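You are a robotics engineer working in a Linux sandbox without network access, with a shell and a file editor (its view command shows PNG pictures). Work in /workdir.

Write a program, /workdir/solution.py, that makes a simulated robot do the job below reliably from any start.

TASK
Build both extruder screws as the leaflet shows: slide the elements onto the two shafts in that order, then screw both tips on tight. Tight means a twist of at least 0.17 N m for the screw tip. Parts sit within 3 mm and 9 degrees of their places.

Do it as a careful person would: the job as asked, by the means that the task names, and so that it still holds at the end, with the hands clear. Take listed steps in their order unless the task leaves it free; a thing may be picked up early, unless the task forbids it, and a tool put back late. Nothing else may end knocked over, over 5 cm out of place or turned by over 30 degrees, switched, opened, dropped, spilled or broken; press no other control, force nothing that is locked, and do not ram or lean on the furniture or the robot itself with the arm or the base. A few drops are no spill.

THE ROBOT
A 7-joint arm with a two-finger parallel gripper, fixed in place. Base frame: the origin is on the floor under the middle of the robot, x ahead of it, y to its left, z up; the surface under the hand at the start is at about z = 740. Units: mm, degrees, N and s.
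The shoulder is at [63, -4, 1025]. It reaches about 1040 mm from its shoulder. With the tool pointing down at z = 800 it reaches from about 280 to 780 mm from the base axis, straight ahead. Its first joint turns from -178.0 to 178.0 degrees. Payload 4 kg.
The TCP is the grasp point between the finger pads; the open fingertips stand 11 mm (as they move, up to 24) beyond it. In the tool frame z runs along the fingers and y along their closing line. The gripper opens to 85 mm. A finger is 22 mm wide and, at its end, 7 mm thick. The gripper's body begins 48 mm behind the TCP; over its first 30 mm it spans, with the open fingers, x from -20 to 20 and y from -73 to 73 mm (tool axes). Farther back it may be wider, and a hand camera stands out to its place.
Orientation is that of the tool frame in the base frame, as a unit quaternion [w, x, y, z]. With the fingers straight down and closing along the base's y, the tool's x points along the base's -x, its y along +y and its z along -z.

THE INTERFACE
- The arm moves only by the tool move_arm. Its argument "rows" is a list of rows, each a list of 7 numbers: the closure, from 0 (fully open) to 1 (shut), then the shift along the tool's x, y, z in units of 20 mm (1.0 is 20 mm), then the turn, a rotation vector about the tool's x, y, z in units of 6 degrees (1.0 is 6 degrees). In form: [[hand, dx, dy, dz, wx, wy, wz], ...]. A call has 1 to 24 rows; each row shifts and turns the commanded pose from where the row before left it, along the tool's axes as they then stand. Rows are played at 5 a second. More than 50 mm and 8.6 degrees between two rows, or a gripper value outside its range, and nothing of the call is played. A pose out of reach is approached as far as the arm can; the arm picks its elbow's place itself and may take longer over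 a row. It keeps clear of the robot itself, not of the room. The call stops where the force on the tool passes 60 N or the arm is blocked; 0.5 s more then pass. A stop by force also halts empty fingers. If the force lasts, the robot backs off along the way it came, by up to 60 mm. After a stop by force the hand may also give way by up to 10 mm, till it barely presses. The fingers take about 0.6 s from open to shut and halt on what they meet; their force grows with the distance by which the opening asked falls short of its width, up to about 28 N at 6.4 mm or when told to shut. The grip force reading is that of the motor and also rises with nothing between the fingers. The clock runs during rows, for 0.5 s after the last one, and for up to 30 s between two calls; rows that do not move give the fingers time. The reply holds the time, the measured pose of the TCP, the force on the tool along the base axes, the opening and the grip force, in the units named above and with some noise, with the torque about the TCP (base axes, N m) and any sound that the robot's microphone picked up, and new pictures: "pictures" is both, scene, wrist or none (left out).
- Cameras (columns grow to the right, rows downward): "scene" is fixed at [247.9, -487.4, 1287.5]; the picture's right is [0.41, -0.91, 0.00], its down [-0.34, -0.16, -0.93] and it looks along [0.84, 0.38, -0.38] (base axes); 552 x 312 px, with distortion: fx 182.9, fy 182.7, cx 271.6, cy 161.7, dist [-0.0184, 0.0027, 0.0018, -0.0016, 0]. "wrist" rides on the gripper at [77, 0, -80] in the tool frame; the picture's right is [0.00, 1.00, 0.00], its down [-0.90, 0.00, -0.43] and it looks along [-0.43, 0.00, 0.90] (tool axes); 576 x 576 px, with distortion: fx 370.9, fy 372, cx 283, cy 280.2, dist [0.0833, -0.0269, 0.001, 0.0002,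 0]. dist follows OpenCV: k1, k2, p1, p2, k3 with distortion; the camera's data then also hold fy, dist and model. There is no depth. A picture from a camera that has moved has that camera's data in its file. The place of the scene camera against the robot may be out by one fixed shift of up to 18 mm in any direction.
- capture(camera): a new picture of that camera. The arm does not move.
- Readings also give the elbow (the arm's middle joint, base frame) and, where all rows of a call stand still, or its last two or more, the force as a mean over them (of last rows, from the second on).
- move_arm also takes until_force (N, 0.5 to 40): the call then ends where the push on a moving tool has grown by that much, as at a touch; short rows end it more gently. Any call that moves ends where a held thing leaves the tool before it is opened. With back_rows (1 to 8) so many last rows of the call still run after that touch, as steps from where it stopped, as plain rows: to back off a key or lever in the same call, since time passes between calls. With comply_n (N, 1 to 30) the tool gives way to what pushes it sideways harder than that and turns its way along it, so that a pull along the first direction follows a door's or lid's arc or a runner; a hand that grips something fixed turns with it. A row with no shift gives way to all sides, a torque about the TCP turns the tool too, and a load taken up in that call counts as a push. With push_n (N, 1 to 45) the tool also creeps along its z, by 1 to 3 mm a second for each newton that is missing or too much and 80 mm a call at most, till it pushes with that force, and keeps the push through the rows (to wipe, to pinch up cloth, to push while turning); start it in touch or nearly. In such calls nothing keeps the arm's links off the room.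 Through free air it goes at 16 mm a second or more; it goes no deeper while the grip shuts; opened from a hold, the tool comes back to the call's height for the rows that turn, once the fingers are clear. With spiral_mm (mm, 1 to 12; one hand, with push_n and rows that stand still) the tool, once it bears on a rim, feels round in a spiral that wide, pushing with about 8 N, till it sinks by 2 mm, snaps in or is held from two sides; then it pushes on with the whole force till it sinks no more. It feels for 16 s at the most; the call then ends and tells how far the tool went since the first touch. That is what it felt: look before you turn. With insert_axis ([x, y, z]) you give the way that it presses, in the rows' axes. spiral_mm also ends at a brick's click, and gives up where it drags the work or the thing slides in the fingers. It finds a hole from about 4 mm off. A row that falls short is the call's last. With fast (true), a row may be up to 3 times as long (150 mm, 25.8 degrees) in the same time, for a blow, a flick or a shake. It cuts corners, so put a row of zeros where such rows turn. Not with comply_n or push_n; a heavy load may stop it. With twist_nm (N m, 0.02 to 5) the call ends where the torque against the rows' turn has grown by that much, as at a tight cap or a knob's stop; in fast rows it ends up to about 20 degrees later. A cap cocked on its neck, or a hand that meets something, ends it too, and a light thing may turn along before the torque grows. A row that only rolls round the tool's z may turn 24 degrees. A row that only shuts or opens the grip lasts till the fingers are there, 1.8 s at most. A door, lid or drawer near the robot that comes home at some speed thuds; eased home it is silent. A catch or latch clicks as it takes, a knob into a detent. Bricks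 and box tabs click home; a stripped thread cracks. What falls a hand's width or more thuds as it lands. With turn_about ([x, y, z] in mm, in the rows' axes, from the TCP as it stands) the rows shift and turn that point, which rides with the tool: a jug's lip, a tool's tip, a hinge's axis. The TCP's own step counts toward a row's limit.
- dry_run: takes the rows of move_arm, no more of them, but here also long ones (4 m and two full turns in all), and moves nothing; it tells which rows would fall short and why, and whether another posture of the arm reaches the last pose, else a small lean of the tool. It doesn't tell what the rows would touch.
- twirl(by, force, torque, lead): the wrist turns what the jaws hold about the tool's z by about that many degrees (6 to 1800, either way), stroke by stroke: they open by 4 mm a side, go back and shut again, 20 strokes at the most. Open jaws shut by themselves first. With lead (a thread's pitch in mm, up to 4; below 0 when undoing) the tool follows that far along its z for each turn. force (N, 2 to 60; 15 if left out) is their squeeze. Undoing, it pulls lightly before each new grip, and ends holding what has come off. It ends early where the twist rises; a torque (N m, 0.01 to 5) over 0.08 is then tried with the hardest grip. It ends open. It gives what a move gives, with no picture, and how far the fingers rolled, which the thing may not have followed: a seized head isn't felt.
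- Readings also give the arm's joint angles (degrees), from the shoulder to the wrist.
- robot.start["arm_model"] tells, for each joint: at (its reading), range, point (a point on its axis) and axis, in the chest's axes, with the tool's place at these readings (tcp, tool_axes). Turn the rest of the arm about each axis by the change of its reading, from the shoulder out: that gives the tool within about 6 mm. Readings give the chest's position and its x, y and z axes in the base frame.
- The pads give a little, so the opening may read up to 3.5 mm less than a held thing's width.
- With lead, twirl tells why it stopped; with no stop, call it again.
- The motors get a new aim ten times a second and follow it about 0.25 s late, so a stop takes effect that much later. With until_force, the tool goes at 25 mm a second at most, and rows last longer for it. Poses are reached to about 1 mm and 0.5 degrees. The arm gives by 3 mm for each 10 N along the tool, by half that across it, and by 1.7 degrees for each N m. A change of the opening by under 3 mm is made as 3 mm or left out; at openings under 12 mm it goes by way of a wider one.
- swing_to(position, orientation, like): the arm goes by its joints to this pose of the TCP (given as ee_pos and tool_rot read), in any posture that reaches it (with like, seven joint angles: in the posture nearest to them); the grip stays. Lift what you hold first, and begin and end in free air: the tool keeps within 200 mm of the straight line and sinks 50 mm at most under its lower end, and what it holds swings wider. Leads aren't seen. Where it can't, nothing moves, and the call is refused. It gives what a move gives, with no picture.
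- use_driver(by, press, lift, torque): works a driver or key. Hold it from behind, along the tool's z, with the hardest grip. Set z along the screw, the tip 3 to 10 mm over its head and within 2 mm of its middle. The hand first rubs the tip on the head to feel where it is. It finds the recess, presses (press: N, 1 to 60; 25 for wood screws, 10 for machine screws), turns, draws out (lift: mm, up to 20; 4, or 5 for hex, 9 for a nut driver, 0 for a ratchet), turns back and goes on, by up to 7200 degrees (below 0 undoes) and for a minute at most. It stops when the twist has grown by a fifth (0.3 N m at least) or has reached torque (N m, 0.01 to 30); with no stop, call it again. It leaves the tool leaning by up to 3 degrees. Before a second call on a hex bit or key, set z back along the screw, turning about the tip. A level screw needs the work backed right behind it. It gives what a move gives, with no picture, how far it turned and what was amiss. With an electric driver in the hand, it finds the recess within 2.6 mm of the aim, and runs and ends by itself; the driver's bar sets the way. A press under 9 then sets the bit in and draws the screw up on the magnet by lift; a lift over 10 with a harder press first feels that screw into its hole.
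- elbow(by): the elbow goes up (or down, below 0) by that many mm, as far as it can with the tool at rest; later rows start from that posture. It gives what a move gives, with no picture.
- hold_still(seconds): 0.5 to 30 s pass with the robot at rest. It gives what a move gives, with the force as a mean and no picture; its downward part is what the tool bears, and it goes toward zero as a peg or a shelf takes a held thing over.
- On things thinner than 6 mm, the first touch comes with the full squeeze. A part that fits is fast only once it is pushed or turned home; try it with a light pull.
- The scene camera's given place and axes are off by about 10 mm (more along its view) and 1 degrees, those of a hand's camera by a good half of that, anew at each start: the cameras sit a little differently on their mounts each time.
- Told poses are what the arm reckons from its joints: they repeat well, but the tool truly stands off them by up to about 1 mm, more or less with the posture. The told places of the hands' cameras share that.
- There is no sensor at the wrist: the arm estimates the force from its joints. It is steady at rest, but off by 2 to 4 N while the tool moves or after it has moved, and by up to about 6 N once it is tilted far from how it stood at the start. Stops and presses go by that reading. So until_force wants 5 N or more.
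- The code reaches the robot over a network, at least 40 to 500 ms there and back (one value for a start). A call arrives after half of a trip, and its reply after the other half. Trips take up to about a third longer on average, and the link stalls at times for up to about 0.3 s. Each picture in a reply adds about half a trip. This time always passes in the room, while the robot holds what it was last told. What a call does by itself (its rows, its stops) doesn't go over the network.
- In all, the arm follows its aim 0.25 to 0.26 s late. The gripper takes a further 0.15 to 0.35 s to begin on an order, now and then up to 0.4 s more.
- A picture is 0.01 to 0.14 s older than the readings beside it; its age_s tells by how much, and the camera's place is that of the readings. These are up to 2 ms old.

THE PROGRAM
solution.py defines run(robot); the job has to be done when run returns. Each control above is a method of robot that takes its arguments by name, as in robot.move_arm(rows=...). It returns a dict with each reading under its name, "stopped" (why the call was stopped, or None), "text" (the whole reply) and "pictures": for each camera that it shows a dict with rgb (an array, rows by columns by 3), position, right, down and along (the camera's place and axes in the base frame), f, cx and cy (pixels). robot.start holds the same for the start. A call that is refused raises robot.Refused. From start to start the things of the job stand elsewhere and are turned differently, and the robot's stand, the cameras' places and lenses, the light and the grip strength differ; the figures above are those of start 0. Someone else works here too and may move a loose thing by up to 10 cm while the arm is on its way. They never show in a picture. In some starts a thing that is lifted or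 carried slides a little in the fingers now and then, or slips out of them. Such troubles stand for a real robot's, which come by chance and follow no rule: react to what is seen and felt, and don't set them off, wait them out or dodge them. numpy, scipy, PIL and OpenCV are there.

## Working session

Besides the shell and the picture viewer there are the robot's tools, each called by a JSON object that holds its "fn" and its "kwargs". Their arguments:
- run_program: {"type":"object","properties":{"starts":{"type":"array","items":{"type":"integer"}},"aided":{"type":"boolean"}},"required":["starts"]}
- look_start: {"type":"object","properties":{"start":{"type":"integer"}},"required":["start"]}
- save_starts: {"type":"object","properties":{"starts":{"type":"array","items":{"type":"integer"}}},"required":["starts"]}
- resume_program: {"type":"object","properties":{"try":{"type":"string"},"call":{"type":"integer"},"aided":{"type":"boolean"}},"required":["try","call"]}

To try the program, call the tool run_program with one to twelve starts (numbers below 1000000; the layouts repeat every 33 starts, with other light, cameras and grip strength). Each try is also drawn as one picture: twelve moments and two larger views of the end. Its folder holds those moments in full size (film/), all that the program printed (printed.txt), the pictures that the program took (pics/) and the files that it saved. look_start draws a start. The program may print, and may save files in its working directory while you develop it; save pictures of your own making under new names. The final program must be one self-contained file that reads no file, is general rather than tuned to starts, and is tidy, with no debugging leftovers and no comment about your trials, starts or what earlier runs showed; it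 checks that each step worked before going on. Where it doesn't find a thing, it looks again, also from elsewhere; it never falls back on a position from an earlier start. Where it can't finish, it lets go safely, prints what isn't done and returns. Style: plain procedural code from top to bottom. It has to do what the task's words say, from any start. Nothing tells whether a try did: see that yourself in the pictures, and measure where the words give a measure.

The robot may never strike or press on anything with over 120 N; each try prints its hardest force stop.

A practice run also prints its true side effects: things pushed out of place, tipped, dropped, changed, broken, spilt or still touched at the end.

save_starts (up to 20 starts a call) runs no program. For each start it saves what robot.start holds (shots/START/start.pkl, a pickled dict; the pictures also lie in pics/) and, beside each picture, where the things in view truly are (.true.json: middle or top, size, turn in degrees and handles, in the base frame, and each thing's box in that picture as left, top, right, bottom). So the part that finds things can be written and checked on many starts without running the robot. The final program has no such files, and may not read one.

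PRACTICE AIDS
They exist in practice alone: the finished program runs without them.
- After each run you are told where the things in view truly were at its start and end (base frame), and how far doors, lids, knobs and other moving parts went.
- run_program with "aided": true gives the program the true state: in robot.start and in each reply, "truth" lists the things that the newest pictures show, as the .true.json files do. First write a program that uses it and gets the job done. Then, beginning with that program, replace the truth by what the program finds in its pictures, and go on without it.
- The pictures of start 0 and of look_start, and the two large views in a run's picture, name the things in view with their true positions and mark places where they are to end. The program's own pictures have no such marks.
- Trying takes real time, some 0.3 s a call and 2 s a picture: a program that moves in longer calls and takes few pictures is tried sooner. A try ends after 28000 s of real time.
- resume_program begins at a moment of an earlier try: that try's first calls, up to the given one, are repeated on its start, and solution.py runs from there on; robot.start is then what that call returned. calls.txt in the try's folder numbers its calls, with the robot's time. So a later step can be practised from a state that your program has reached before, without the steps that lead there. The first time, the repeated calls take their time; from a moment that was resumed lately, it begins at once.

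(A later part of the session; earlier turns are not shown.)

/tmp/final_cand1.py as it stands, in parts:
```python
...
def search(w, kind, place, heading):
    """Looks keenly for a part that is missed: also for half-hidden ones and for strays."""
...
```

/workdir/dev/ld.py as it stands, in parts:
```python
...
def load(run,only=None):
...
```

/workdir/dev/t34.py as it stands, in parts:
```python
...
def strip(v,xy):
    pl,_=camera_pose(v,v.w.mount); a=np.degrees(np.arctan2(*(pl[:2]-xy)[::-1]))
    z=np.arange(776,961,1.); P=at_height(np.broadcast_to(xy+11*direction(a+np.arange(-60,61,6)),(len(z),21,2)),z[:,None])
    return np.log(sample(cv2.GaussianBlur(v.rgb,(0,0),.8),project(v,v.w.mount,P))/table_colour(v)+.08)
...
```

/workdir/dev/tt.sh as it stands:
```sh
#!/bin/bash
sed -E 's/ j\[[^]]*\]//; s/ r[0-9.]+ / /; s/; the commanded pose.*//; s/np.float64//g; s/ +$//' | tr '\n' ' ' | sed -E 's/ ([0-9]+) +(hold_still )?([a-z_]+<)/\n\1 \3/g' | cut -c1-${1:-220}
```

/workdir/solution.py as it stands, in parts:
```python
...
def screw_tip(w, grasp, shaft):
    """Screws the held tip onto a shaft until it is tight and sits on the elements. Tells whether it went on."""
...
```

View /workdir/runs/049_start410/film.png

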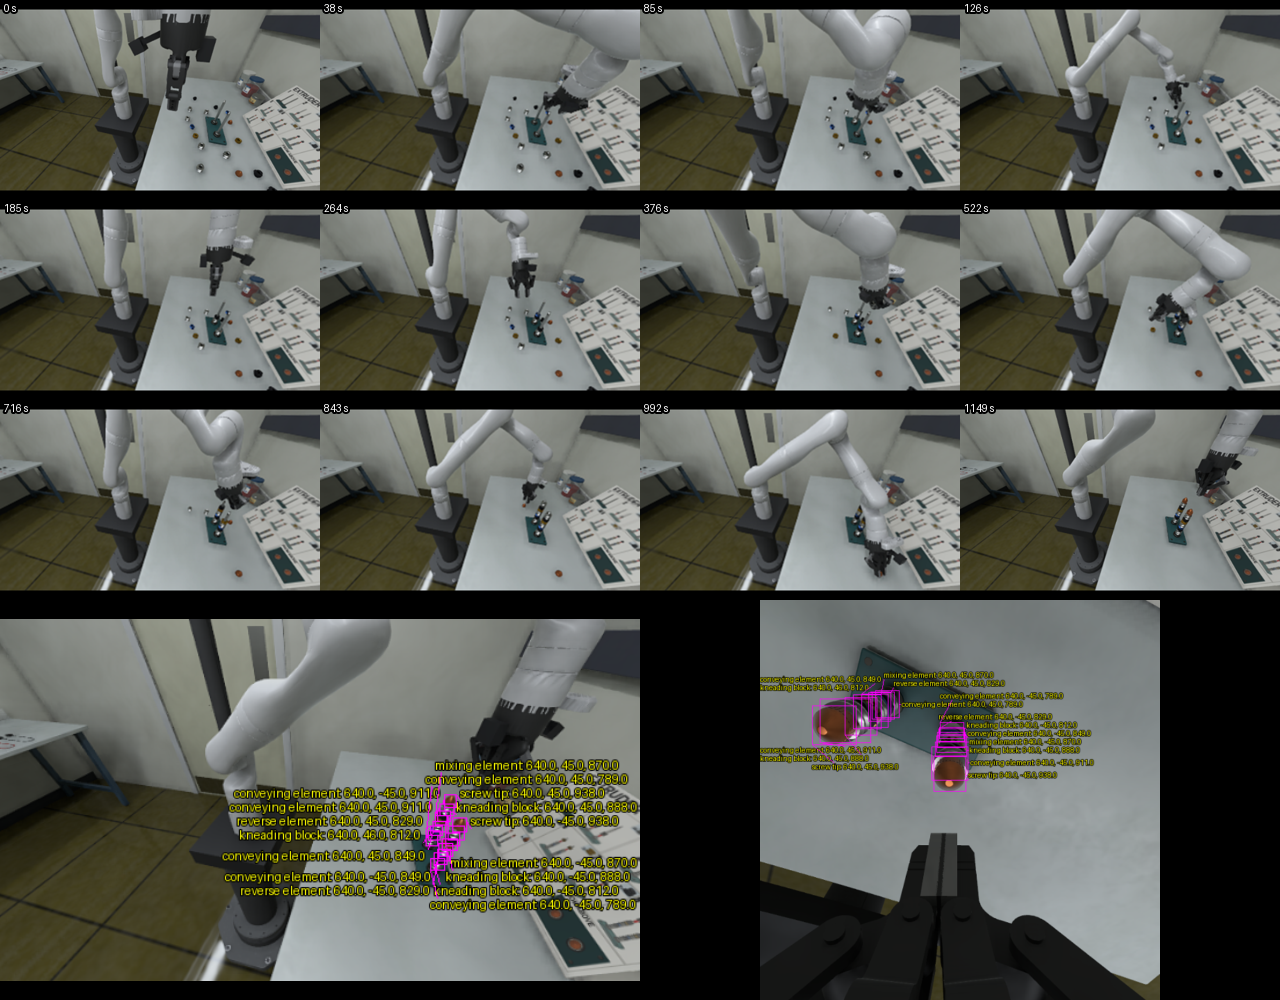

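```bash
cd /workdir && for d in runs/046_start35[0-3] runs/048_start355; do echo $d; grep -A1 -E "^[0-9]+ +turn_tip<screw_tip" $d/trace.txt | cut -c1-230 | grep -v '^--' | sed -E 's/j\[[^]]*\]//; s/r[0-9.]+ //' ; done | head -70
```

```text
runs/046_start351
344  turn_tip<screw_tip t703.8 [590.3, 294.9, 950.1] h-21 t-0 F[-1.8, 0.3, 1.8] Tz0.07 w23.7 g28.7    
      tip [(173.0, 938.0)]
348  turn_tip<screw_tip t710.5 [590.1, 294.9, 950.4] h68 t-1 F[0.2, 2.2, 1.6] Tz-0.09 w23.7 g28.6  {'twist_nm': 0.2} stopped in row 4: the torque grew by the amount asked; the commanded pose is 
      tip [(173.0, 938.0)]
412  turn_tip<screw_tip t872.4 [592.1, 203.8, 951.1] h-29 t0 F[-2.7, -1.3, 1.6] Tz0.15 w23.7 g29.0    
      tip [(-102.0, 938.0)]
416  turn_tip<screw_tip t879.0 [590.3, 205.4, 951.1] h69 t0 F[-0.2, -0.4, 0.7] Tz-0.18 w23.7 g28.6  {'twist_nm': 0.2} stopped in row 2: the torque grew by the amount asked; the commanded pose i
      tip [(-102.0, 938.0)]
runs/046_start352
352  turn_tip<screw_tip t691.6 [638.3, 96.0, 950.0] h-40 t-0 F[-1.8, 1.8, -0.2] Tz0.37 w23.5 g37.7    
      tip [(-80.0, 938.0)]
356  turn_tip<screw_tip t698.4 [639.1, 94.4, 950.6] h54 t-0 F[0.3, -0.8, -1.0] Tz-0.14 w23.5 g37.5  {'twist_nm': 0.2} stopped in row 3: the torque grew by the amount asked; the commanded pose 
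      tip [(-80.0, 938.0)]
409  turn_tip<screw_tip t839.4 [639.3, 5.2, 950.2] h-49 t-1 F[-0.7, 2.4, 0.5] Tz0.27 w23.5 g37.9    
      tip [(175.0, 938.0)]
413  turn_tip<screw_tip t845.6 [638.5, 3.8, 950.9] h40 t-0 F[0.7, -0.6, -0.3] Tz-0.04 w23.5 g37.5  {'twist_nm': 0.2} stopped in row 3: the torque grew by the amount asked; the commanded pose i
      tip [(175.0, 938.0)]
runs/046_start353
335  turn_tip<screw_tip t698.1 [483.9, -349.4, 950.4] h-89 t-0 F[-5.0, -1.0, 0.4] Tz0.11 w24.1 g42.9    
      tip [(-174.0, 938.0)]
339  turn_tip<screw_tip t704.6 [484.7, -350.8, 950.9] h10 t-0 F[-1.7, 0.4, 0.6] Tz-0.1 w24.1 g42.8  {'twist_nm': 0.2} stopped in row 2: the torque grew by the amount asked; the commanded pose 
      tip [(-174.0, 938.0)]
403  turn_tip<screw_tip t868.9 [419.9, -414.8, 950.4] h-99 t-0 F[0.2, 0.5, -0.7] Tz0.04 w23.8 g42.1    
      tip [(0.0, 938.0)]
407  turn_tip<screw_tip t875.9 [419.0, -414.3, 950.6] h-17 t-0 F[0.0, 0.8, -0.2] Tz-0.2 w23.8 g43.0  {'twist_nm': 0.2} stopped in row 4: the torque grew by the amount asked; the commanded pose 
      tip [(0.0, 938.0)]
runs/048_start355
358  turn_tip<screw_tip t706.9 [589.5, 45.7, 950.5] h-44 t-0 F[1.4, -1.1, -2.9] Tz0.4 w23.7 g35.6    
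359  roll<regrip_tip t709.9 [589.5, 45.9, 950.7] h55 t0 F[-0.1, 1.0, -2.9] Tz0.05 w36.6 g0.0    
362  turn_tip<screw_tip t713.0 [590.0, 45.1, 950.6] h50 t0 F[1.0, -0.4, -0.9] Tz-0.14 w23.7 g36.4  {'twist_nm': 0.2} stopped in row 3: the torque grew by the amount asked; the commanded pose i
   # turn_tip True
439  turn_tip<screw_tip t898.5 [589.9, -44.6, 951.1] h-54 t0 F[0.7, 0.6, -2.1] Tz0.38 w23.7 g35.9    
440  roll<regrip_tip t901.5 [590.0, -45.0, 951.6] h45 t0 F[1.1, 0.0, -0.3] Tz0.14 w36.6 g0.1    
443  turn_tip<screw_tip t904.6 [590.1, -44.6, 952.0] h39 t0 F[0.2, 1.2, -1.1] Tz-0.06 w23.7 g35.5  {'twist_nm': 0.2} stopped in row 3: the torque grew by the amount asked; the commanded pose i
   # turn_tip True
```

```bash
cd /workdir && grep -A1 -E "^[0-9]+ +roll<turn_tip" runs/048_start351/trace.txt | grep -v '^--' | sed -E 's/j\[[^]]*\]//; s/r[0-9.]+ //' | cut -c1-160 | head -32; cat dev/tail_log.py | head -50
```

```text
317  roll<turn_tip t613.9 [590.1, 295.6, 949.8] h-91 t-0 F[-4.5, -0.6, 1.6] Tz-0.15 w23.7 g29.7    
318  roll<regrip_tip t619.0 [590.5, 294.8, 951.1] h149 t-0 F[-0.2, -0.3, 1.1] Tz-0.01 w36.9 g0.0    
320  roll<turn_tip t624.9 [590.0, 295.3, 950.1] h-91 t-0 F[-0.9, -1.2, -0.3] Tz-0.11 w23.7 g28.4    
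321  roll<regrip_tip t629.9 [590.4, 295.0, 951.1] h150 t-0 F[-1.0, 1.1, 1.7] Tz-0.17 w36.9 g0.0    
323  roll<turn_tip t635.7 [590.3, 295.6, 950.0] h-91 t-0 F[-3.3, -1.4, 1.1] Tz-0.15 w23.7 g29.2    
324  roll<regrip_tip t640.7 [590.4, 294.9, 950.4] h149 t-0 F[-1.2, -1.0, 0.6] Tz-0.12 w36.9 g0.0    
326  roll<turn_tip t647.4 [589.9, 295.2, 949.9] h-91 t-0 F[-0.9, 0.9, 0.2] Tz0.1 w23.7 g28.6    
327  roll<regrip_tip t652.5 [590.3, 294.5, 952.4] h149 t0 F[-0.3, 0.4, -0.4] Tz-0.16 w36.9 g0.0    
329  roll<turn_tip t659.2 [590.0, 295.2, 951.0] h-91 t-0 F[-1.3, 0.4, 0.7] Tz0.02 w23.9 g28.5    
330  roll<regrip_tip t664.2 [591.1, 294.4, 951.1] h149 t-0 F[0.1, 0.5, 1.2] Tz-0.12 w37.2 g0.0    
332  roll<turn_tip t670.1 [590.1, 295.2, 951.3] h-90 t-0 F[-2.6, 0.1, 1.3] Tz0.07 w23.7 g28.6    
333  roll<regrip_tip t675.2 [590.6, 294.4, 951.0] h149 t-0 F[-0.9, 0.3, -0.1] Tz-0.09 w37.2 g0.2    
335  roll<turn_tip t681.1 [590.1, 294.8, 951.3] h-90 t-0 F[-2.7, -0.3, 2.7] Tz0.09 w23.7 g28.3    
336  roll<regrip_tip t686.2 [590.5, 293.8, 950.8] h149 t0 F[-2.0, 0.9, 0.5] Tz-0.22 w36.9 g0.0    
338  roll<turn_tip t692.0 [589.8, 294.5, 951.3] h-91 t-0 F[-2.9, -2.1, 2.3] Tz0.13 w23.7 g28.8    
339  roll<regrip_tip t695.5 [590.2, 295.0, 951.2] h79 t0 F[-0.6, 1.3, 1.5] Tz-0.14 w36.9 g0.0    
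409  roll<turn_tip t840.0 [590.3, 204.9, 949.0] h-99 t-0 F[-5.2, -1.7, 0.5] Tz0.04 w23.7 g28.7    
410  roll<regrip_tip t845.9 [590.3, 205.8, 950.6] h141 t-0 F[-1.2, 0.4, 0.9] Tz-0.1 w36.9 g0.1    
412  roll<turn_tip t851.6 [590.1, 204.5, 949.8] h-99 t-0 F[-1.7, -3.9, 0.8] Tz-0.1 w23.7 g28.8    
413  roll<regrip_tip t856.7 [590.2, 205.5, 949.3] h141 t0 F[0.1, 1.7, 0.6] Tz0.0 w36.9 g0.0    
415  roll<turn_tip t862.7 [590.1, 204.5, 949.4] h-99 t-0 F[-1.6, -2.4, 2.0] Tz-0.1 w23.7 g29.1    
416  roll<regrip_tip t867.6 [590.6, 205.9, 950.4] h141 t0 F[-0.4, 0.8, 1.3] Tz-0.13 w36.9 g0.0    
418  roll<turn_tip t873.6 [590.5, 206.9, 950.7] h-99 t-0 F[0.6, 2.0, 2.9] Tz0.08 w23.9 g28.7    
419  roll<regrip_tip t878.5 [590.3, 205.2, 950.3] h141 t0 F[-0.4, 0.5, 0.7] Tz-0.05 w37.2 g0.1    
421  roll<turn_tip t884.3 [590.5, 206.8, 950.5] h-99 t-0 F[0.0, 0.4, 1.9] Tz0.2 w23.9 g28.9    
422  roll<regrip_tip t889.3 [591.0, 205.1, 950.3] h141 t0 F[-1.0, 0.7, 0.7] Tz-0.06 w37.2 g0.0    
424  roll<turn_tip t895.0 [590.0, 205.9, 950.6] h-99 t-0 F[-0.7, 0.2, 2.8] Tz0.1 w23.9 g29.0    
425  roll<regrip_tip t900.1 [591.1, 205.3, 950.1] h141 t0 F[-0.1, 2.0, 0.7] Tz-0.09 w37.2 g0.1    
427  roll<turn_tip t906.6 [590.2, 206.2, 950.6] h-99 t-0 F[-0.7, 1.7, 3.7] Tz-0.02 w23.7 g29.0    
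428  roll<regrip_tip t911.6 [590.4, 205.6, 948.1] h141 t0 F[-1.8, 0.8, 0.3] Tz-0.07 w36.9 g0.0    
430  roll<turn_tip t918.2 [590.3, 206.1, 950.3] h-99 t-0 F[0.3, 2.0, 3.3] Tz0.15 w23.7 g28.7    
431  roll<regrip_tip t921.8 [590.5, 205.3, 949.7] h71 t0 F[-1.4, 0.6, -0.3] Tz0.01 w36.9 g0.1    


import pickle,sys,time
LOG=[]; T0=time.time()
KIND={'conveying element':'conveying','kneading block':'kneading','reverse element':'reverse','mixing element':'mixing','screw tip':'tip'}
def _tag(skip=('g','follow','move','take_view','<module>','run','_run','_tag','wrapped')):
    f=sys._getframe(1); tag=[]
    while f and len(tag)<3:
        if f.f_code.co_name not in skip: tag.append(f.f_code.co_name)
        f=f.f_back
    return tag
class Spy:
    def __init__(s,robot): s.r=robot; s.start=robot.start; s.Refused=robot.Refused; s.truth=robot.start.get('truth'); s.n=0
    def __getattr__(s,name):
        f=getattr(s.r,name)
        def g(**kw):
            r=f(**kw); s.n+=1
            if r.get('truth') is not None: s.truth=r['truth']
            if name!='capture':
                ex=[l for l in r['text'].split('\n') if l.split(':')[0] not in ('time','ee_pos','tool_rot','ft_force','ft_torque','width','gripper_force','joint angles','elbow','chest position','chest axes',"joints allow a turn about the tool's z of",'mean force')]
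                R=measured_axes(r)
                TR.write('%d %s %s t%s r%.1f %s h%.0f t%.0f F%s Tz%s w%s g%s j%s %s %s %s\n'%(s.n,'' if name=='move_arm' else name,'<'.join(_tag()[:2]),r.get('time'),time.time()-T0,r.get('ee_pos'),np.degrees(np.arctan2(R[0,1],-R[1,1])),np.degrees(np.arctan2(R[2,0],-R[2,2])),r.get('ft_force'),r.get('ft_torque')[2],r.get('width'),r.get('gripper_force'),np.round(r.get('joint angles',[0])).astype(int).tolist(),{k:v for k,v in kw.items() if k not in('rows','position','orientation','like')} or '',r.get('stopped') or '',(ex or '') if name!='elbow' else ''))
                if {'screw_tip','start_thread'}&set(_tag()) and s.truth: TR.write('      tip %s\n'%[(t['yaw'],t['centre'][2]) for t in s.truth if t['name']=='screw tip' and np.linalg.norm(np.array(t['centre'])-r['ee_pos'])<45])
                pass; TR.flush()
            return r
        return g
_take_view=take_view
def take_view(w):
    v=_take_view(w); d=dict(vars(v)); d['rgb']=None
    d.update(tag=_tag(),truth=w.robot.truth,n=w.robot.n,mount=np.array(w.mount),stand=w.stand,leaflet=w.leaflet,stack_top=list(w.stack_top),joints=w.reading['joint angles'],heading=w.heading,tilt=w.tilt,calls=[])
    near=[(KIND[t['name']],t['centre'],t['yaw'],t['tilt']) for t in w.robot.truth or [] if t['name'] in KIND and np.linalg.norm(np.array(t['centre'])-v.tcp)<45]
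    TR.write('%d VIEW %d %s %s\n'%(w.robot.n,len(LOG),'<'.join(d['tag'][:2]),near or ''))
    LOG.append(d); v.index=len(LOG)-1; v.truth=w.robot.truth; return v
def spy_on(name,show=lambda a,r:''):
    f=globals()[name]
    def wrapped(*a,**k):
        r=f(*a,**k); TR.write('   # %s %s\n'%(name,show(a,r))); return r
    globals()[name]=wrapped
def _g(o): return o and 'h%.0f t%.0f->%.0f back%.1f cost%.1f direct%d'%(o.heading,o.tilt,o.release_tilt,o.back,o.cost,o.direct)
spy_on('choose_part',lambda a,r:'%s %s doubt%.1f %s'%(a[1],np.round(r[0].xy),r[0].doubt,_g(r[1])))
spy_on('pick',lambda a,r:_g(r))
spy_on('survey',lambda a,r:'%s %s %s'%(np.round(a[0].stand,1),np.round(a[0].mount,2),sorted(p.kind[0] for p in a[0].parts)))
spy_on('fit_part',lambda a,r:'%s %s DONE'%a[1:])
_run=run
def run(robot):
    global TR
    TR=open('trace.txt','w'); t0=time.time()
    try: _run(Spy(robot))
    finally:
        TR.write('cpu %.0f real %.0f\n'%(time.process_time(),time.time()-t0)); TR.close(); pickle.dump(LOG,open('log.pkl','wb'))
```

```bash
cd /workdir && ls -la dev | head -80; ls; grep -l -i "twirl\|twist" dev/*.py
```

```text
total 784592
drwxr-xr-x 2 agent agent      4096 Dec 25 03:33 .
drwxr-xr-x 9 agent agent      4096 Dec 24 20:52 ..
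-rw-r--r-- 1 agent agent       326 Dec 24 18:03 cal2.pkl
-rw-r--r-- 1 agent agent 308911207 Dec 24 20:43 cases.pkl
-rw-r--r-- 1 agent agent  85118337 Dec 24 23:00 dark.pkl
-rw-r--r-- 1 agent agent    158104 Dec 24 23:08 dark2.npy
-rw-r--r-- 1 agent agent   7907905 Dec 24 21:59 diffs.pkl
-rw-r--r-- 1 agent agent      1483 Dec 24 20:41 ds.py
-rw-r--r-- 1 agent agent       668 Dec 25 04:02 e1.py
-rw-r--r-- 1 agent agent      2050 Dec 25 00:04 e_drop.py
-rw-r--r-- 1 agent agent      2142 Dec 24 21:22 e_lay.py
-rw-r--r-- 1 agent agent      1180 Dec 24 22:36 e_lay2.py
-rw-r--r-- 1 agent agent       831 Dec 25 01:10 e_res.py
-rw-r--r-- 1 agent agent       587 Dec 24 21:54 e_spiral.py
-rw-r--r-- 1 agent agent       963 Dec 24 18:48 e_survey.py
-rw-r--r-- 1 agent agent       947 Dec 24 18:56 e_survey2.py
-rw-r--r-- 1 agent agent      1968 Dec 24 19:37 e_tip.py
-rw-r--r-- 1 agent agent      1802 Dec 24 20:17 e_tip2.py
-rw-r--r-- 1 agent agent      1178 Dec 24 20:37 e_tip3.py
-rw-r--r-- 1 agent agent       174 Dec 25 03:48 e_tip4.py
-rw-r--r-- 1 agent agent       301 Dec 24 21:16 ed.py
-rw-r--r-- 1 agent agent      1467 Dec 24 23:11 false.pkl
-rw-r--r-- 1 agent agent 282995873 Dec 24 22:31 flip.pkl
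-rw-r--r-- 1 agent agent      1718 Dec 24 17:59 geo.py
-rw-r--r-- 1 agent agent      1270 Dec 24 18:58 ld.py
-rw-r--r-- 1 agent agent      1721 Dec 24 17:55 lib0.py
-rw-r--r-- 1 agent agent      2680 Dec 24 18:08 lib1.py
-rw-r--r-- 1 agent agent 101653325 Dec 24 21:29 lying.pkl
-rwxr-xr-x 1 agent agent       168 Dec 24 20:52 mk.sh
-rw-r--r-- 1 agent agent       249 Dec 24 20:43 mkcases.py
-rw-r--r-- 1 agent agent       707 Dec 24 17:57 mont.py
-rw-r--r-- 1 agent agent    943015 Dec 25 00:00 o.png
-rw-r--r-- 1 agent agent   9704777 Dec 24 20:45 polar.pkl
-rw-r--r-- 1 agent agent       632 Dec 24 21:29 post.py
-rwxr-xr-x 1 agent agent       179 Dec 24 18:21 pp.sh
-rw-r--r-- 1 agent agent      1970 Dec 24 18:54 stands.pkl
-rw-r--r-- 1 agent agent   5591485 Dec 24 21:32 strips.pkl
-rw-r--r-- 1 agent agent      1351 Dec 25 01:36 sum.py
-rw-r--r-- 1 agent agent     11177 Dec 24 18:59 sv.pkl
-rw-r--r-- 1 agent agent       887 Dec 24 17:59 t1.py
-rw-r--r-- 1 agent agent       776 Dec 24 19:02 t10.py
-rw-r--r-- 1 agent agent      1473 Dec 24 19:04 t11.py
-rw-r--r-- 1 agent agent      1116 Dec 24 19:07 t12.py
-rw-r--r-- 1 agent agent      1471 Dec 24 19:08 t13.py
-rw-r--r-- 1 agent agent       469 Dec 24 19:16 t14.py
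-rw-r--r-- 1 agent agent       942 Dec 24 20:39 t15.py
-rw-r--r-- 1 agent agent       549 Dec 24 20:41 t16.py
-rw-r--r-- 1 agent agent       775 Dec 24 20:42 t17.py
-rw-r--r-- 1 agent agent       622 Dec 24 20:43 t18.py
-rw-r--r-- 1 agent agent      1124 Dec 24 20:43 t19.py
-rw-r--r-- 1 agent agent      1793 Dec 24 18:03 t2.py
-rw-r--r-- 1 agent agent       757 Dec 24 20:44 t20.py
-rw-r--r-- 1 agent agent      1118 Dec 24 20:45 t21.py
-rw-r--r-- 1 agent agent      1143 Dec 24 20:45 t22.py
-rw-r--r-- 1 agent agent       503 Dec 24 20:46 t23.py
-rw-r--r-- 1 agent agent      1039 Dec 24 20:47 t24.py
-rw-r--r-- 1 agent agent       744 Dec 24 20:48 t25.py
-rw-r--r-- 1 agent agent      1034 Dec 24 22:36 t26.py
-rw-r--r-- 1 agent agent       758 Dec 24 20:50 t27.py
-rw-r--r-- 1 agent agent       281 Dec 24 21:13 t28.py
-rw-r--r-- 1 agent agent      1061 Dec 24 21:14 t29.py
-rw-r--r-- 1 agent agent       387 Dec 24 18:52 t3.py
-rw-r--r-- 1 agent agent      1578 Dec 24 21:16 t30.py
-rw-r--r-- 1 agent agent      1275 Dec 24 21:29 t31.py
-rw-r--r-- 1 agent agent       790 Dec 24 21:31 t32.py
-rw-r--r-- 1 agent agent       735 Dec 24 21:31 t33.py
-rw-r--r-- 1 agent agent      1081 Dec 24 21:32 t34.py
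-rw-r--r-- 1 agent agent      1169 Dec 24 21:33 t35.py
-rw-r--r-- 1 agent agent      1431 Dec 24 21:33 t35b.py
-rw-r--r-- 1 agent agent      1051 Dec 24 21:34 t36.py
-rw-r--r-- 1 agent agent      1441 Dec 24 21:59 t37.py
-rw-r--r-- 1 agent agent       969 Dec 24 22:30 t38.py
-rw-r--r-- 1 agent agent       667 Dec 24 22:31 t39.py
-rw-r--r-- 1 agent agent      1469 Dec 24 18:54 t4.py
-rw-r--r-- 1 agent agent       686 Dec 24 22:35 t40.py
-rw-r--r-- 1 agent agent      1773 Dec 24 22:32 t41.py
-rw-r--r-- 1 agent agent      1121 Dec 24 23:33 t42.py
-rw-r--r-- 1 agent agent       915 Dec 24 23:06 t43.py
-rw-r--r-- 1 agent agent      1488 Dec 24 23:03 t44.py
__pycache__
dev
m_s0.png
m_s12.png
m_s24.png
m_w0.png
m_w18.png
m_w27.png
m_w9.png
pics
runs
shots
solution.py
src
start0
stats.py
v.png
v2.png
dev/sum.py
dev/t36.py
```

```bash
cd /workdir && cat dev/e_tip3.py dev/t36.py dev/sum.py; cat dev/e_tip2.py | head -50
```

```text
def _run(robot):
    w = SimpleNamespace(robot=robot, reading=robot.start, closure=0.5)
    adopt_measured_pose(w); az=azimuth(w.place); p=np.array([690.3,44.8,950.5])
    for thr in (8,12,16,22,30):
        set_opening(w,36); move(w,p,az+40,0.,settle=1); set_opening(w,0); z0=w.reading['ee_pos'][2]; f0=w.reading['ft_force'][2]
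        ok=move(w,p+[0,0,14],step=5,until_force=thr)
        print('pull',thr,'STOP' if not ok else 'no',round(w.reading['ee_pos'][2]-z0,1),round(w.reading['ft_force'][2]-f0,1),w.reading['width'])
    for thr in (12,20,30):
        set_opening(w,36); move(w,p+[0,0,1],az,0.,settle=1); set_opening(w,0); x0=w.reading['ee_pos'][0]; f0=w.reading['ft_force'][0]
        ok=move(w,w.place+[14,0,0],step=5,until_force=thr)
        print('slide',thr,'STOP' if not ok else 'no',round(w.reading['ee_pos'][0]-x0,1),round(w.reading['ft_force'][0]-f0,1),w.reading['width'])
    set_opening(w,36); move(w,p,az,0.,settle=1); set_opening(w,0)
    for dy in (10,20,28,34):
        move(w,p+[0,dy,0],step=3,settle=1); print('side',dy,w.reading['ee_pos'],w.reading['ft_force'],w.reading['width'],w.reading['gripper_force'])
    move(w,p,step=5)
    set_opening(w,36)
from ds import *
import re
for run in sum([sorted(glob.glob(a)) for a in sys.argv[1:]],[]):
    L=pickle.load(open(run+'/log.pkl','rb')); o=[]
    for d in L:
        for kind,xy,z,reach in d['calls']:
            T=[t for t in d['truth'] or [] if t['name'] in KIND and np.linalg.norm(t['centre'][:2]-xy)<18 and abs(t['foot_top_z'][0]-z)<20]
            if z>800 and T: t=T[0]; o.append([t['centre'][2]-HEIGHT[kind]/2-z,np.linalg.norm(t['centre'][:2]-xy),min(t['tilt'],180-t['tilt'])])
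    o=np.array(o); tr=open(run+'/trace.txt').read()
    S=re.findall(r'# thread_element True seat(\d+) foot\[\s*\S+\s+\S+\s+([\d.]+)',tr); dz=[float(b)-float(a) for a,b in S if float(a)>=836]
    print(run[5:],'dz',o[:,0].min().round(1),o[:,0].max().round(1),'xy',o[:,1].max().round(1),'tilt',o[:,2].max(),'| stub tries',tr.count('lower<find_stub'),'twists',tr.count('lower<thread_element')-len(S)-len(dz),'seat err',np.round([min(dz),max(dz)],1),'picks none',tr.count('# pick None'),'aside',tr.count('set_opening<set_aside'),'conf',len(re.findall('twist_nm',tr)))
import sys,re,glob,numpy as np
def wrap(a,p): return (a+p/2)%p-p/2
for r in sum([sorted(glob.glob(a)) for a in sys.argv[1:]],[]):
    T=open(r+'/trace.txt').read(); L=T.split('\n')
    c=lambda s:sum(bool(re.search(s,l)) for l in L)
    J=np.array([eval(re.search(r' j(\[.*?\])',l).group(1)) for l in L if ' j[' in l])
    F=np.array([eval(re.search(r' F(\[.*?\])',l).group(1)) for l in L if ' j[' in l])
    bad=[]
    for i,l in enumerate(L):
        m=re.search(r"# measure (\w+) .* z([\d.]+) -> \[(.*?)\] yaw(\S+) c(\S+) s(\S+)  TRUE \[\('(\w+)', \[(.*?)\], (\S+), (\d+)\)",l)
        if m and m[1]!='tip' and float(m[2])>800:
            e=wrap(float(m[4])-float(m[9]),60 if m[1]=='mixing' else 180)
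            if abs(e)>6 or m[1]!=m[7] or int(m[10])>5: bad.append((i,m[1][0],round(e),m[5],m[10]))
    print(r[5:],'pickNone',c('# pick None'),'indirect',c('# pick h.*direct0'),'aside',c('lower<set_aside'),'search',c('VIEW.*<search'),'thud',c('thud'),'spiral',c('spiral_mm'),
      'pickstop',c(r'\d+  pick<.*stopped'),'slideF',c('slide_down False'),'twists',c(r'\d+  slide_down<'),'offs',c(r'lower<find_shaft_end')-14,'unreach',c('out of reach|blocked'),'top',re.findall(r'# feel_top (\S+)',T),'tw',c('twist_nm'),'j6min',J[:,5].min(),'Fmax',np.abs(F).max(),'grip',np.median([float(x) for x in re.findall(r'rise<pick.* g([\d.]+)',T)]),bad or '')
def _run(robot):
    w = SimpleNamespace(robot=robot, reading=robot.start, closure=0.5, mount=np.array([-0.54,4.38,12.87,.119,.357,.035]), stand=np.array([540.38,100.62,0.013]), leaflet=np.array([755.8,132.4,1.0]),
                        camera_in_tool=np.array([77,0,-80.]), stack_top=[924,924], parts=[SimpleNamespace(kind='tip',xy=np.array([625.,63]),doubt=1.5,yaw=None)])
    adopt_measured_pose(w)
    grasp=pick(w,'tip',{})
    shaft_xy = from_frame(w.stand, SHAFTS[0]); az=azimuth(shaft_xy)
    measure_in_hand(w, grasp)
    heading = az + 80
    travel(w, at_height(tcp_for_foot(grasp, shaft_xy, 0, heading), TRAVEL_Z), heading, 0.0)
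    take_view(w)
    def yaw(): return [(t['yaw'],t['centre'][2]) for t in robot.truth if t['name']=='screw tip' and t['centre'][2]>900]
    xy = find_stub(w, grasp, shaft_xy, heading, HEX_TOP_Z); print('set',yaw())
    move(w, tcp_for_foot(grasp, xy, held_foot(w, grasp)[2] - 2.5, heading - 160), heading - 160); print(yaw())
    set_opening(w,36); grasp.back=0; move(w,tcp_for_foot(grasp,xy,924.5,0))
    for i in range(5):
        roll(w,36,az+120); roll(w,0,az-120); print(yaw(),w.reading['gripper_force'],end=' ')
    def tz():
        r=robot.hold_still(seconds=.5); F=np.array(r['ft_force']); p=np.array(r['ee_pos'])[:2]-xy
        return '%.2f(%.2f)%s'%(r['ft_torque'][2],(p[0]*F[1]-p[1]*F[0])/1000,int(yaw()[0][0]))
    roll(w,36,az+100); move(w,w.place,az+90); print('\nopen',tz()); set_opening(w,0); print('shut',tz())
    for j in range(8): move(w,w.place,w.heading-10); print(tz(),end=' ')
    print()
    for j in range(24): move(w,w.place,w.heading-3); print(tz(),end=' ')
    print()
    for j in range(6):
        move(w,w.place,w.heading-(5 if j<3 else 2)); a=tz(); set_opening(w,36); b=tz(); set_opening(w,0); print(a,'open',b,'shut',tz())
```

```bash
cd /workdir && for f in $(grep -l "^shut" runs/*/printed.txt); do echo $f; cat $f | cut -c1-900; done; python3 - <<'EOF'
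import glob,re,numpy as np
rows=[]
for r in sorted(glob.glob('runs/0[234]*/trace.txt')):
    L=open(r).read().split('\n')
    for i,l in enumerate(L):
        if re.match(r'\d+  turn_tip<screw_tip',l) and 'twist_nm' not in l:
            m=re.search(r'Tz(\S+) w(\S+) g(\S+)',l)
            # the reading with open fingers that follows
            nxt=[float(re.search(r'Tz(\S+)',x)[1]) for x in L[i+1:i+8] if 'regrip_tip' in x and 'Tz' in x]
            prv=[float(re.search(r'Tz(\S+)',x)[1]) for x in L[max(i-8,0):i] if 'Tz' in x][-1:]
            rows.append((float(m[3]),float(m[1]),np.mean(nxt) if nxt else np.nan,prv[0]))
a=np.array(rows); print(len(a))
for lo,hi in ((0,24),(24,28),(28,32),(32,38),(38,60)):
    s=a[(a[:,0]>=lo)&(a[:,0]<hi)]
    if len(s): print(lo,hi,len(s),'Tz slip %.2f sd %.2f  open %.2f before %.2f'%(s[:,1].mean(),s[:,1].std(),np.nanmean(s[:,2]),s[:,3].mean()))
EOF
```

```text
runs/014_start0/printed.txt
swing t 6.9 [219.4, 219.5, 1060.5] [53.8 18. ] F [1.5, -2.8, -0.6] T [0.49, 0.23, 0.03] w 85.1 0.1 [ 24 -19 -19 120 -11  60  15] None []
shut t 29.7 [410.4, 389.2, 1054.4] [48. 25.] F [0.7, -0.8, -0.3] T [0.16, 0.17, 0.21] w 0.0 22.5 [ 39  14 -11  95   4  47  -3] None ['mean force: [0.76, -0.76, -0.29]']
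runs/014_start23/printed.txt
swing t 8.2 [219.8, -219.7, 1060.3] [-54.1  18.3] F [-0.3, -0.1, 0.4] T [0.09, 0.11, 0.18] w 85.3 0.0 [-74 -19 -13 121  -7  59  10] None []
BAD t 31.5 [421.7, -374.1, 1054.1] [-45.6  24.6] F [-0.5, -1.0, -1.1] T [-0.1, -0.28, -0.03] w 85.3 0.1 [-176  -38  -88   94  -56   70   47] None ['out of reach, approached as far as the arm can: row 5 (row 5: joint 1 at its end (1 is at the shoulder); short by 18.0 mm and 2.0 degrees)']
shut t 34.1 [421.6, -373.9, 1053.5] [-46.1  24.6] F [-0.1, -0.2, -0.3] T [-0.14, -0.15, 0.01] w 0.0 23.1 [-175  -38  -88   94  -56   70   47] None ['mean force: [-0.09, -0.28, -0.55]']
runs/014_start32/printed.txt
swing t 8.3 [219.9, -219.4, 1059.8] [-54.2  18.1] F [-2.4, -1.2, 0.1] T [0.31, -0.37, 0.15] w 85.3 0.1 [-74 -18 -13 121  -7  59  10] None []
BAD t 28.1 [420.4, -375.0, 1054.4] [-46.2  25.2] F [-1.1, -0.6, -0.3] T [0.04, -0.14, -0.06] w 85.3 0.0 [-175  -38  -88   95  -56   70   47] None ['out of reach, approached as far as the arm can: row 5 (row 5: joint 1 at its end (1 is at the shoulder); short by 17.0 mm and 2.0 degrees)']
shut t 30.1 [420.6, -374.8, 1054.2] [-46.2  25.1] F [-1.1, -0.7, -0.3] T [0.06, -0.12, -0.06] w 0.0 19.1 [-175  -38  -88   95  -56   70   47] None ['mean force: [-1.15, -0.61, -0.32]']
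runs/019_start10/printed.txt
set [(48.0, 943.0)]
[(-109.0, 942.0)]
[(5.0, 941.0)] [(122.0, 940.0)] [(-118.0, 940.0)] [(2.0, 939.0)] [(122.0, 938.0)] 
open Tz -0.16 sd 0.01 F[-1. -0. -2.] rxF 0.00 [(121.0, 938.0)]
shut Tz -0.20 sd 0.01 F[-3.  1. -1.] rxF 0.00 [(121.0, 938.0)]
loaded Tz -0.32 sd 0.01 F[-40.   2.   3.] rxF 0.05 [(121.0, 938.0)]
57 Tz -0.11 sd 0.01 F[-31.  14.   2.] rxF 0.04 [(102.0, 938.0)]
37 Tz -0.13 sd 0.01 F[-19.  19.  -0.] rxF 0.03 [(83.0, 938.0)]
22 Tz -0.12 sd 0.01 F[-12.  21.   0.] rxF 0.02 [(70.0, 938.0)]
12 Tz -0.10 sd 0.01 F[-6. 25. -1.] rxF -0.01 [(65.0, 938.0)]
7 Tz -0.02 sd 0.01 F[-5. 24.  0.] rxF -0.03 [(65.0, 938.0)]
2 Tz -0.07 sd 0.02 F[-3. 24. -2.] rxF -0.05 [(65.0, 938.0)]
-3 Tz 0.10 sd 0.02 F[-2. 27.  0.] rxF -0.09 [(65.0, 938.0)]
-8 Tz 0.16 sd 0.01 F[-3. 25.  0.] rxF -0.10 [(65.0, 938.0)]
-13 Tz 0.29 sd 0.02 F[-2. 25. -0.] rxF -0.12 [(64.0, 938.0)]
-23 Tz 0.20 sd 0.01 F[ 5. 27.  0.] rxF -0.15 [(59.0, 938.0)]
-38 Tz 0.08 sd 0.01 F[13. 27. -2.] rxF -0.20 [(58.0, 938.0)]
unloaded Tz -0.12 sd 0.01 F[-12.   1.   2.] rxF 0.03 [(60.0, 938.0)]
open Tz -0.01 sd 0.00 F[-1. -0. -1.] rxF 0.01 [(60.0, 938.0)]

open Tz -0.01 sd 0.00 F[-3. -1. -0.] rxF 0.00 [(60.0, 938.0)]
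shut Tz 0.01 sd 0.01 F[-5. -1.  2.] rxF 0.01 [(60.0, 938.0)]
loaded Tz -0.20 sd 0.01 F[-39.  -1.   4.] rxF 0.11 [(60.0, 938.0)]
67 Tz -0.11 sd 0.01 F[-33.   6.   1.] rxF 0.12 [(55.0, 938.0)]
57 Tz -0.01 sd 0.01 F[-29.  10.  -0.] rxF 0.07 [(54.0, 938.0)]
37 Tz 0.01 sd 0.00 F[-21.  20.   1.] rxF -0.02 [(53.0, 938.0)]
unloaded Tz 0.00 sd 0.02 F[-5. -0.  1.] rxF -0.00 [(53.0, 938.0)]
open Tz -0.04 sd 0.01 F[-1.  2.  0.] rxF -0.00 [(53.0, 938.0)]
runs/023_start10/printed.txt
set [(49.0, 943.0)]
[(-109.0, 942.0)]
[(8.0, 941.0)] 22.3 [(123.0, 940.0)] 21.6 [(-118.0, 940.0)] 21.9 [(2.0, 939.0)] 22.1 [(122.0, 938.0)] 22.1 
open -0.24(-0.00)122
shut -0.25(0.00)122
-0.09(0.00)112 -0.09(0.00)102 0.04(0.00)92 -0.03(0.00)82 -0.10(0.00)72 0.03(0.00)63 -0.10(0.00)57 -0.16(0.00)57 
-0.27(0.00)56 -0.10(0.00)56 -0.16(0.00)56 -0.14(0.00)56 0.09(-0.00)56 0.13(-0.01)56 0.10(-0.01)55 0.21(-0.01)55 0.05(-0.01)54 -0.04(-0.00)54 0.07(-0.01)54 0.06(-0.01)54 -0.10(-0.01)54 -0.14(-0.00)54 -0.13(-0.01)54 -0.04(-0.01)54 0.01(-0.01)53 -0.06(-0.01)53 -0.07(-0.01)53 -0.01(-0.00)52 -0.11(-0.00)52 -0.12(-0.00)52 -0.08(-0.00)52 -0.24(-0.00)52 
-0.33(-0.00)52 open -0.32(0.00)52 shut -0.32(-0.00)52
-0.27(-0.00)52 open -0.37(-0.00)52 shut -0.34(0.00)52
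-0.22(-0.00)52 open -0.23(0.00)52 shut -0.13(-0.00)52
-0.13(-0.00)52 open -0.26(0.00)52 shut -0.34(-0.00)52
-0.29(-0.00)51 open -0.34(-0.00)51 shut -0.26(-0.00)51
-0.20(-0.00)51 open -0.20(-0.00)51 shut -0.08(-0.00)51
132
0 24 20 Tz slip 0.10 sd 0.13  open -0.02 before 0.00
24 28 28 Tz slip 0.20 sd 0.17  open 0.05 before 0.05
28 32 24 Tz slip 0.09 sd 0.18  open -0.01 before -0.05
32 38 25 Tz slip 0.27 sd 0.15  open 0.05 before 0.02
38 60 35 Tz slip 0.20 sd 0.15  open -0.02 before -0.04
```

```bash
cd /workdir && python3 - <<'EOF'
import glob,re,numpy as np,pickle
for r in sorted(glob.glob('runs/0[34]*/trace.txt')):
    T=open(r).read()
    g=[float(x) for x in re.findall(r'\d+  turn_tip<screw_tip.* g([\d.]+)',T)]
    if g and np.median(g)<25.5: print(r,np.median(g),T.count('twist_nm'),len(open(r.replace('trace','calls')).read().split('\n')), re.findall(r'(\d+)  turn_tip<screw_tip',T), open(r.replace('trace','printed')).read()[-60:].strip())
L=pickle.load(open('runs/046_start353/log.pkl','rb'))
print([t for t in L[-1]['truth'] if 'tip' in t['name']])
EOF
grep -h -i "twirl" runs/*/calls.txt | wc -l; grep -l -i "twirl" runs/*/solution.py | head; cat dev/e_tip.py | head -40
```

```text
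runs/041_start109/trace.txt 24.85 2 476 ['397', '401', '465', '469'] Both screws are built and their tips are tight.
runs/041_start115/trace.txt 24.75 2 432 ['351', '355', '421', '425'] Both screws are built and their tips are tight.
runs/041_start121/trace.txt 24.75 2 417 ['351', '355', '406', '410'] Both screws are built and their tips are tight.
runs/041_start127/trace.txt 20.7 3 437 ['354', '358', '422', '426', '430'] Both screws are built and their tips are tight.
runs/041_start130/trace.txt 19.9 2 411 ['332', '336', '400', '404'] Both screws are built and their tips are tight.
runs/042_start209/trace.txt 21.6 2 422 ['343', '347', '411', '415'] Both screws are built and their tips are tight.
runs/042_start213/trace.txt 21.85 2 412 ['347', '351', '401', '405'] Both screws are built and their tips are tight.
runs/042_start215/trace.txt 23.6 2 507 ['441', '445', '496', '500'] Both screws are built and their tips are tight.
runs/043_start323/trace.txt 19.950000000000003 2 631 ['552', '556', '620', '624'] Both screws are built and their tips are tight.
runs/043_start327/trace.txt 22.05 1 597 ['521', '525'] o tip part was found within reach.
Not done: tip on shaft 2
runs/043_start7/trace.txt 24.95 2 636 ['557', '561', '625', '629'] Both screws are built and their tips are tight.
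runs/044_start327/trace.txt 21.8 2 593 ['499', '503', '582', '586'] Both screws are built and their tips are tight.
runs/044_start332/trace.txt 22.6 2 614 ['534', '538', '603', '607'] Both screws are built and their tips are tight.
runs/044_start333/trace.txt 23.700000000000003 2 602 ['520', '524', '591', '595'] Both screws are built and their tips are tight.
runs/045_start333/trace.txt 23.85 2 650 ['570', '574', '639', '643'] Both screws are built and their tips are tight.
runs/045_start348/trace.txt 24.549999999999997 1 619 ['490', '494'] o tip part was found within reach.
Not done: tip on shaft 2
runs/046_start348/trace.txt 24.799999999999997 2 423 ['355', '359', '412', '416'] Both screws are built and their tips are tight.
runs/047_start348/trace.txt 24.75 2 444 ['364', '368', '433', '437'] Both screws are built and their tips are tight.
[{'name': 'screw tip', 'centre': [484.0, -350.0, 938.0], 'size': [24.0, 24.0, 28.0], 'yaw': -174.0, 'tilt': 0, 'foot_top_z': [924.0, 952.0]}, {'name': 'screw tip', 'centre': [292.0, -534.0, 981.0], 'size': [24.0, 24.0, 28.0], 'yaw': -82.0, 'tilt': 0, 'foot_top_z': [967.0, 995.0]}]
41
runs/007_start2/solution.py
runs/008_start2/solution.py
runs/020_start10/solution.py
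runs/021_start10/solution.py
runs/022_start15/solution.py
runs/022_start17/solution.py
runs/022_start23/solution.py
runs/022_start28/solution.py
runs/023_start10/solution.py
runs/024_start15/solution.py
def _run(robot):
    w = SimpleNamespace(robot=robot, reading=robot.start, closure=0.5, mount=np.array([-0.54,4.38,12.87,.119,.357,.035]), stand=np.array([540.38,100.62,0.013]), leaflet=np.array([755.8,132.4,1.0]),
                        camera_in_tool=np.array([77,0,-80.]), stack_top=[924,924], parts=[SimpleNamespace(kind='tip',xy=np.array([625.,63]),doubt=1.5,yaw=None)])
    adopt_measured_pose(w)
    grasp=pick(w,'tip',{})
    shaft_xy = from_frame(w.stand, SHAFTS[0]); az=azimuth(shaft_xy)
    measure_in_hand(w, grasp)
    heading = az + 80
    travel(w, at_height(tcp_for_foot(grasp, shaft_xy, 0, heading), TRAVEL_Z), heading, 0.0)
    take_view(w)
    def yaw(): return [(t['yaw'],t['centre'][2]) for t in robot.truth if t['name']=='screw tip' and t['centre'][2]>900]
    xy = find_stub(w, grasp, shaft_xy, heading, HEX_TOP_Z); print('set',yaw())
    move(w, tcp_for_foot(grasp, xy, held_foot(w, grasp)[2] - 2.5, heading - 160), heading - 160); print(yaw())
    set_opening(w,36); grasp.back=0; move(w,tcp_for_foot(grasp,xy,924.5,0))
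    for i in range(5):
        roll(w,36,az+120); roll(w,0,az-120); print(yaw(),end=' ')
    def tz(n=6):
        R=[robot.hold_still(seconds=.5) for _ in range(n)]; T=np.array([r['ft_torque'][2] for r in R]); F=np.mean([r['ft_force'] for r in R],0); p=np.array(R[-1]['ee_pos'])[:2]-xy
        return 'Tz %.2f sd %.2f F%s rxF %.2f %s'%(T.mean(),T.std(),np.round(F),(p[0]*F[1]-p[1]*F[0])/1000,yaw())
    for load in (20,26):
        roll(w,36,az+60); print('\nopen',tz()); set_opening(w,0); print('shut',tz())
        def at(h): return tcp_for_foot(grasp, xy + load * direction(h - 90), 924.5, h)
        move(w,at(w.heading),step=3); print('loaded',tz())
        for d in ([20,20,15,10,5,5,5,5,5,10,15] if load==20 else [10,10,20]):
            h=w.heading-d; move(w,at(h),h); print(round(h),tz())
        move(w,tcp_for_foot(grasp,xy,924.5,0),step=5); print('unloaded',tz())
        set_opening(w,36); print('open',tz())
```

```bash
cd /workdir && for r in 007_start2 008_start2 020_start10 021_start10 022_start15 024_start15; do echo "== $r"; cut -c1-420 runs/$r/printed.txt | grep -i -E "twirl|twist|torque|slip|tight" | head -14; done; grep -n -A12 "def tighten\|def screw_tip" runs/022_start15/solution.py | head -60
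```

```text
== 007_start2
twirl t 71.7 [590.1, -4.4, 953.9] [-1.8e+02 -1.0e-01] F [-0.9, -0.7, 0.3] T [0.18, -0.36, -0.13] w 35.6 0.0 [  24   38   44   78  -26   74 -159] None ['mean force: [-0.85, -1.17, 0.56]', 'fingers rolled: 360.0', 'strokes: 3']
twirl t 103.9 [590.9, -5.1, 951.8] [-180.1   -0.5] F [-2.0, 1.4, 0.2] T [-0.18, -0.33, -0.04] w 35.6 0.0 [  24   38   44   78  -26   73 -159] None ['mean force: [-1.92, 1.19, 0.01]', 'fingers rolled: 360.0', 'strokes: 3']
twirl t 135.7 [590.8, -5.0, 949.6] [-180.    -0.3] F [0.4, 0.2, 0.4] T [0.01, -0.04, 0.03] w 35.6 0.0 [  24   39   44   78  -26   73 -159] None ['mean force: [0.34, 0.15, 0.33]', 'fingers rolled: 360.0', 'strokes: 3']
== 008_start2
twirl t 212.8 [606.8, 11.1, 943.2] [41.5  0. ] F [-0.3, 0.8, 0.0] T [-0.15, -0.17, 0.09] w 0.0 16.0 [ 21  40  37  75 -23  72  58] the grip shut on nothing ['mean force: [-0.29, 0.71, 0.13]', 'fingers rolled: 452.0', 'strokes: 7', 'stopped: the grip shut on nothing']
{'stopped': 'the grip shut on nothing', 'text': 'time: 212.8\nee_pos: [606.8, 11.1, 943.2]\ntool_rot: [0.005, 0.935, 0.354, 0.002]\nft_force: [-0.3, 0.8, 0.0]\nmean force: [-0.29, 0.71, 0.13]\nft_torque: [-0.15, -0.17, 0.09]\nwidth: 0.0\ngripper_force: 16.0\njoint angles: [21.1, 39.5, 36.8, 75.0, -23.1, 72.5, 57.6]\nelbow: [315.0, 91.2, 1347.0]\nchest position: [-0.0, 0.1, 1024.7]\nchest axes: [[1.0, 0.0, 0.0], [0.0,
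twirl t 227.6 [607.3, 11.3, 940.9] [30.4  0.2] F [-0.9, -0.2, 0.5] T [0.02, -0.23, 0.07] w 0.0 21.3 [ 22  40  39  75 -24  72  47] the grip shut on nothing ['mean force: [-0.76, -0.16, 0.56]', 'fingers rolled: 11.0', 'strokes: 1', 'stopped: the grip shut on nothing']
{'stopped': 'the grip shut on nothing', 'text': 'time: 227.6\nee_pos: [607.3, 11.3, 940.9]\ntool_rot: [0.005, 0.965, 0.262, 0.003]\nft_force: [-0.9, -0.2, 0.5]\nmean force: [-0.76, -0.16, 0.56]\nft_torque: [0.02, -0.23, 0.07]\nwidth: 0.0\ngripper_force: 21.3\njoint angles: [22.0, 40.0, 38.6, 75.3, -24.5, 72.5, 47.4]\nelbow: [315.9, 96.1, 1345.0]\nchest position: [-0.0, 0.1, 1024.7]\nchest axes: [[1.0, 0.0, 0.0], [0.0
mv t 238.9 [608.8, 10.6, 940.5] [-1.4  0.9] F [-1.3, 1.4, 0.9] T [-0.05, -0.37, -0.07] w 0.0 20.9 [ 25  42  45  76 -29  73  19] stopped in row 10: the torque grew by the amount asked; the commanded pose is now the measured one ['stopped in row 10: the torque grew by the amount asked; the commanded pose is now the measured one']
== 020_start10
 0.05 [540.2, 145.7, 950.8] 15.3 [(102.0, 938.0)] the twist at the wrist rose to the torque asked for ['fingers rolled: 17.0', 'strokes: 2', 'stopped: the twist at the wrist rose to the torque asked for']
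 0.1 [540.2, 145.5, 950.8] -4.7 [(78.0, 938.0)] the twist at the wrist rose to the torque asked for ['fingers rolled: 18.0', 'strokes: 2', 'stopped: the twist at the wrist rose to the torque asked for']
 0.15 [540.1, 145.3, 950.9] -18.1 [(63.0, 938.0)] the twist at the wrist rose to the torque asked for ['fingers rolled: 2.0', 'strokes: 2', 'stopped: the twist at the wrist rose to the torque asked for']
 0.2 [539.8, 145.2, 950.4] -79.7 [(52.0, 938.0)] the twist at the wrist rose to the torque asked for ['fingers rolled: 161.0', 'strokes: 6', 'stopped: the twist at the wrist rose to the torque asked for']
== 021_start10
[(92.0, 938.0)] -0.07 23.7 None [(58.0, 938.0)] -0.39 23.7 None [(56.0, 938.0)] -0.16 23.7 stopped in row 3: the torque grew by the amount asked; the commanded pose is now the measured one 
[(55.0, 938.0)] -0.08 23.7 None [(54.0, 938.0)] -0.3 23.7 None [(54.0, 938.0)] -0.14 23.7 stopped in row 4: the torque grew by the amount asked; the commanded pose is now the measured one 
 0.18 [540.2, 144.7, 949.2] -84.1 [(50.0, 938.0)] the twist at the wrist rose to the torque asked for ['fingers rolled: 12.0', 'strokes: 2']
== 022_start15
Both screws are built and their tips are tight.
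== 024_start15
916:def screw_tip(w, grasp, shaft):
917-    """Sets the held tip on a shaft and screws it tight. Tells whether it went on."""
918-    shaft_xy = from_frame(w.stand, SHAFTS[shaft])
919-    ahead = azimuth(shaft_xy)
920-    measure_in_hand(w, grasp)
921-    travel(w, at_height(tcp_for_foot(grasp, shaft_xy, 0, ahead + 80), TRAVEL_Z), ahead + 80, 0.0)
922-    take_view(w)
923-    xy = find_stub(w, grasp, shaft_xy, ahead + 80, HEX_TOP_Z)
924-    if xy is None:
925-        return False
926-    move(w, tcp_for_foot(grasp, xy, held_foot(w, grasp)[2] - 2.5, ahead - 80), ahead - 80)
927-    if not holds_against_pull(w):
928-        return False
```

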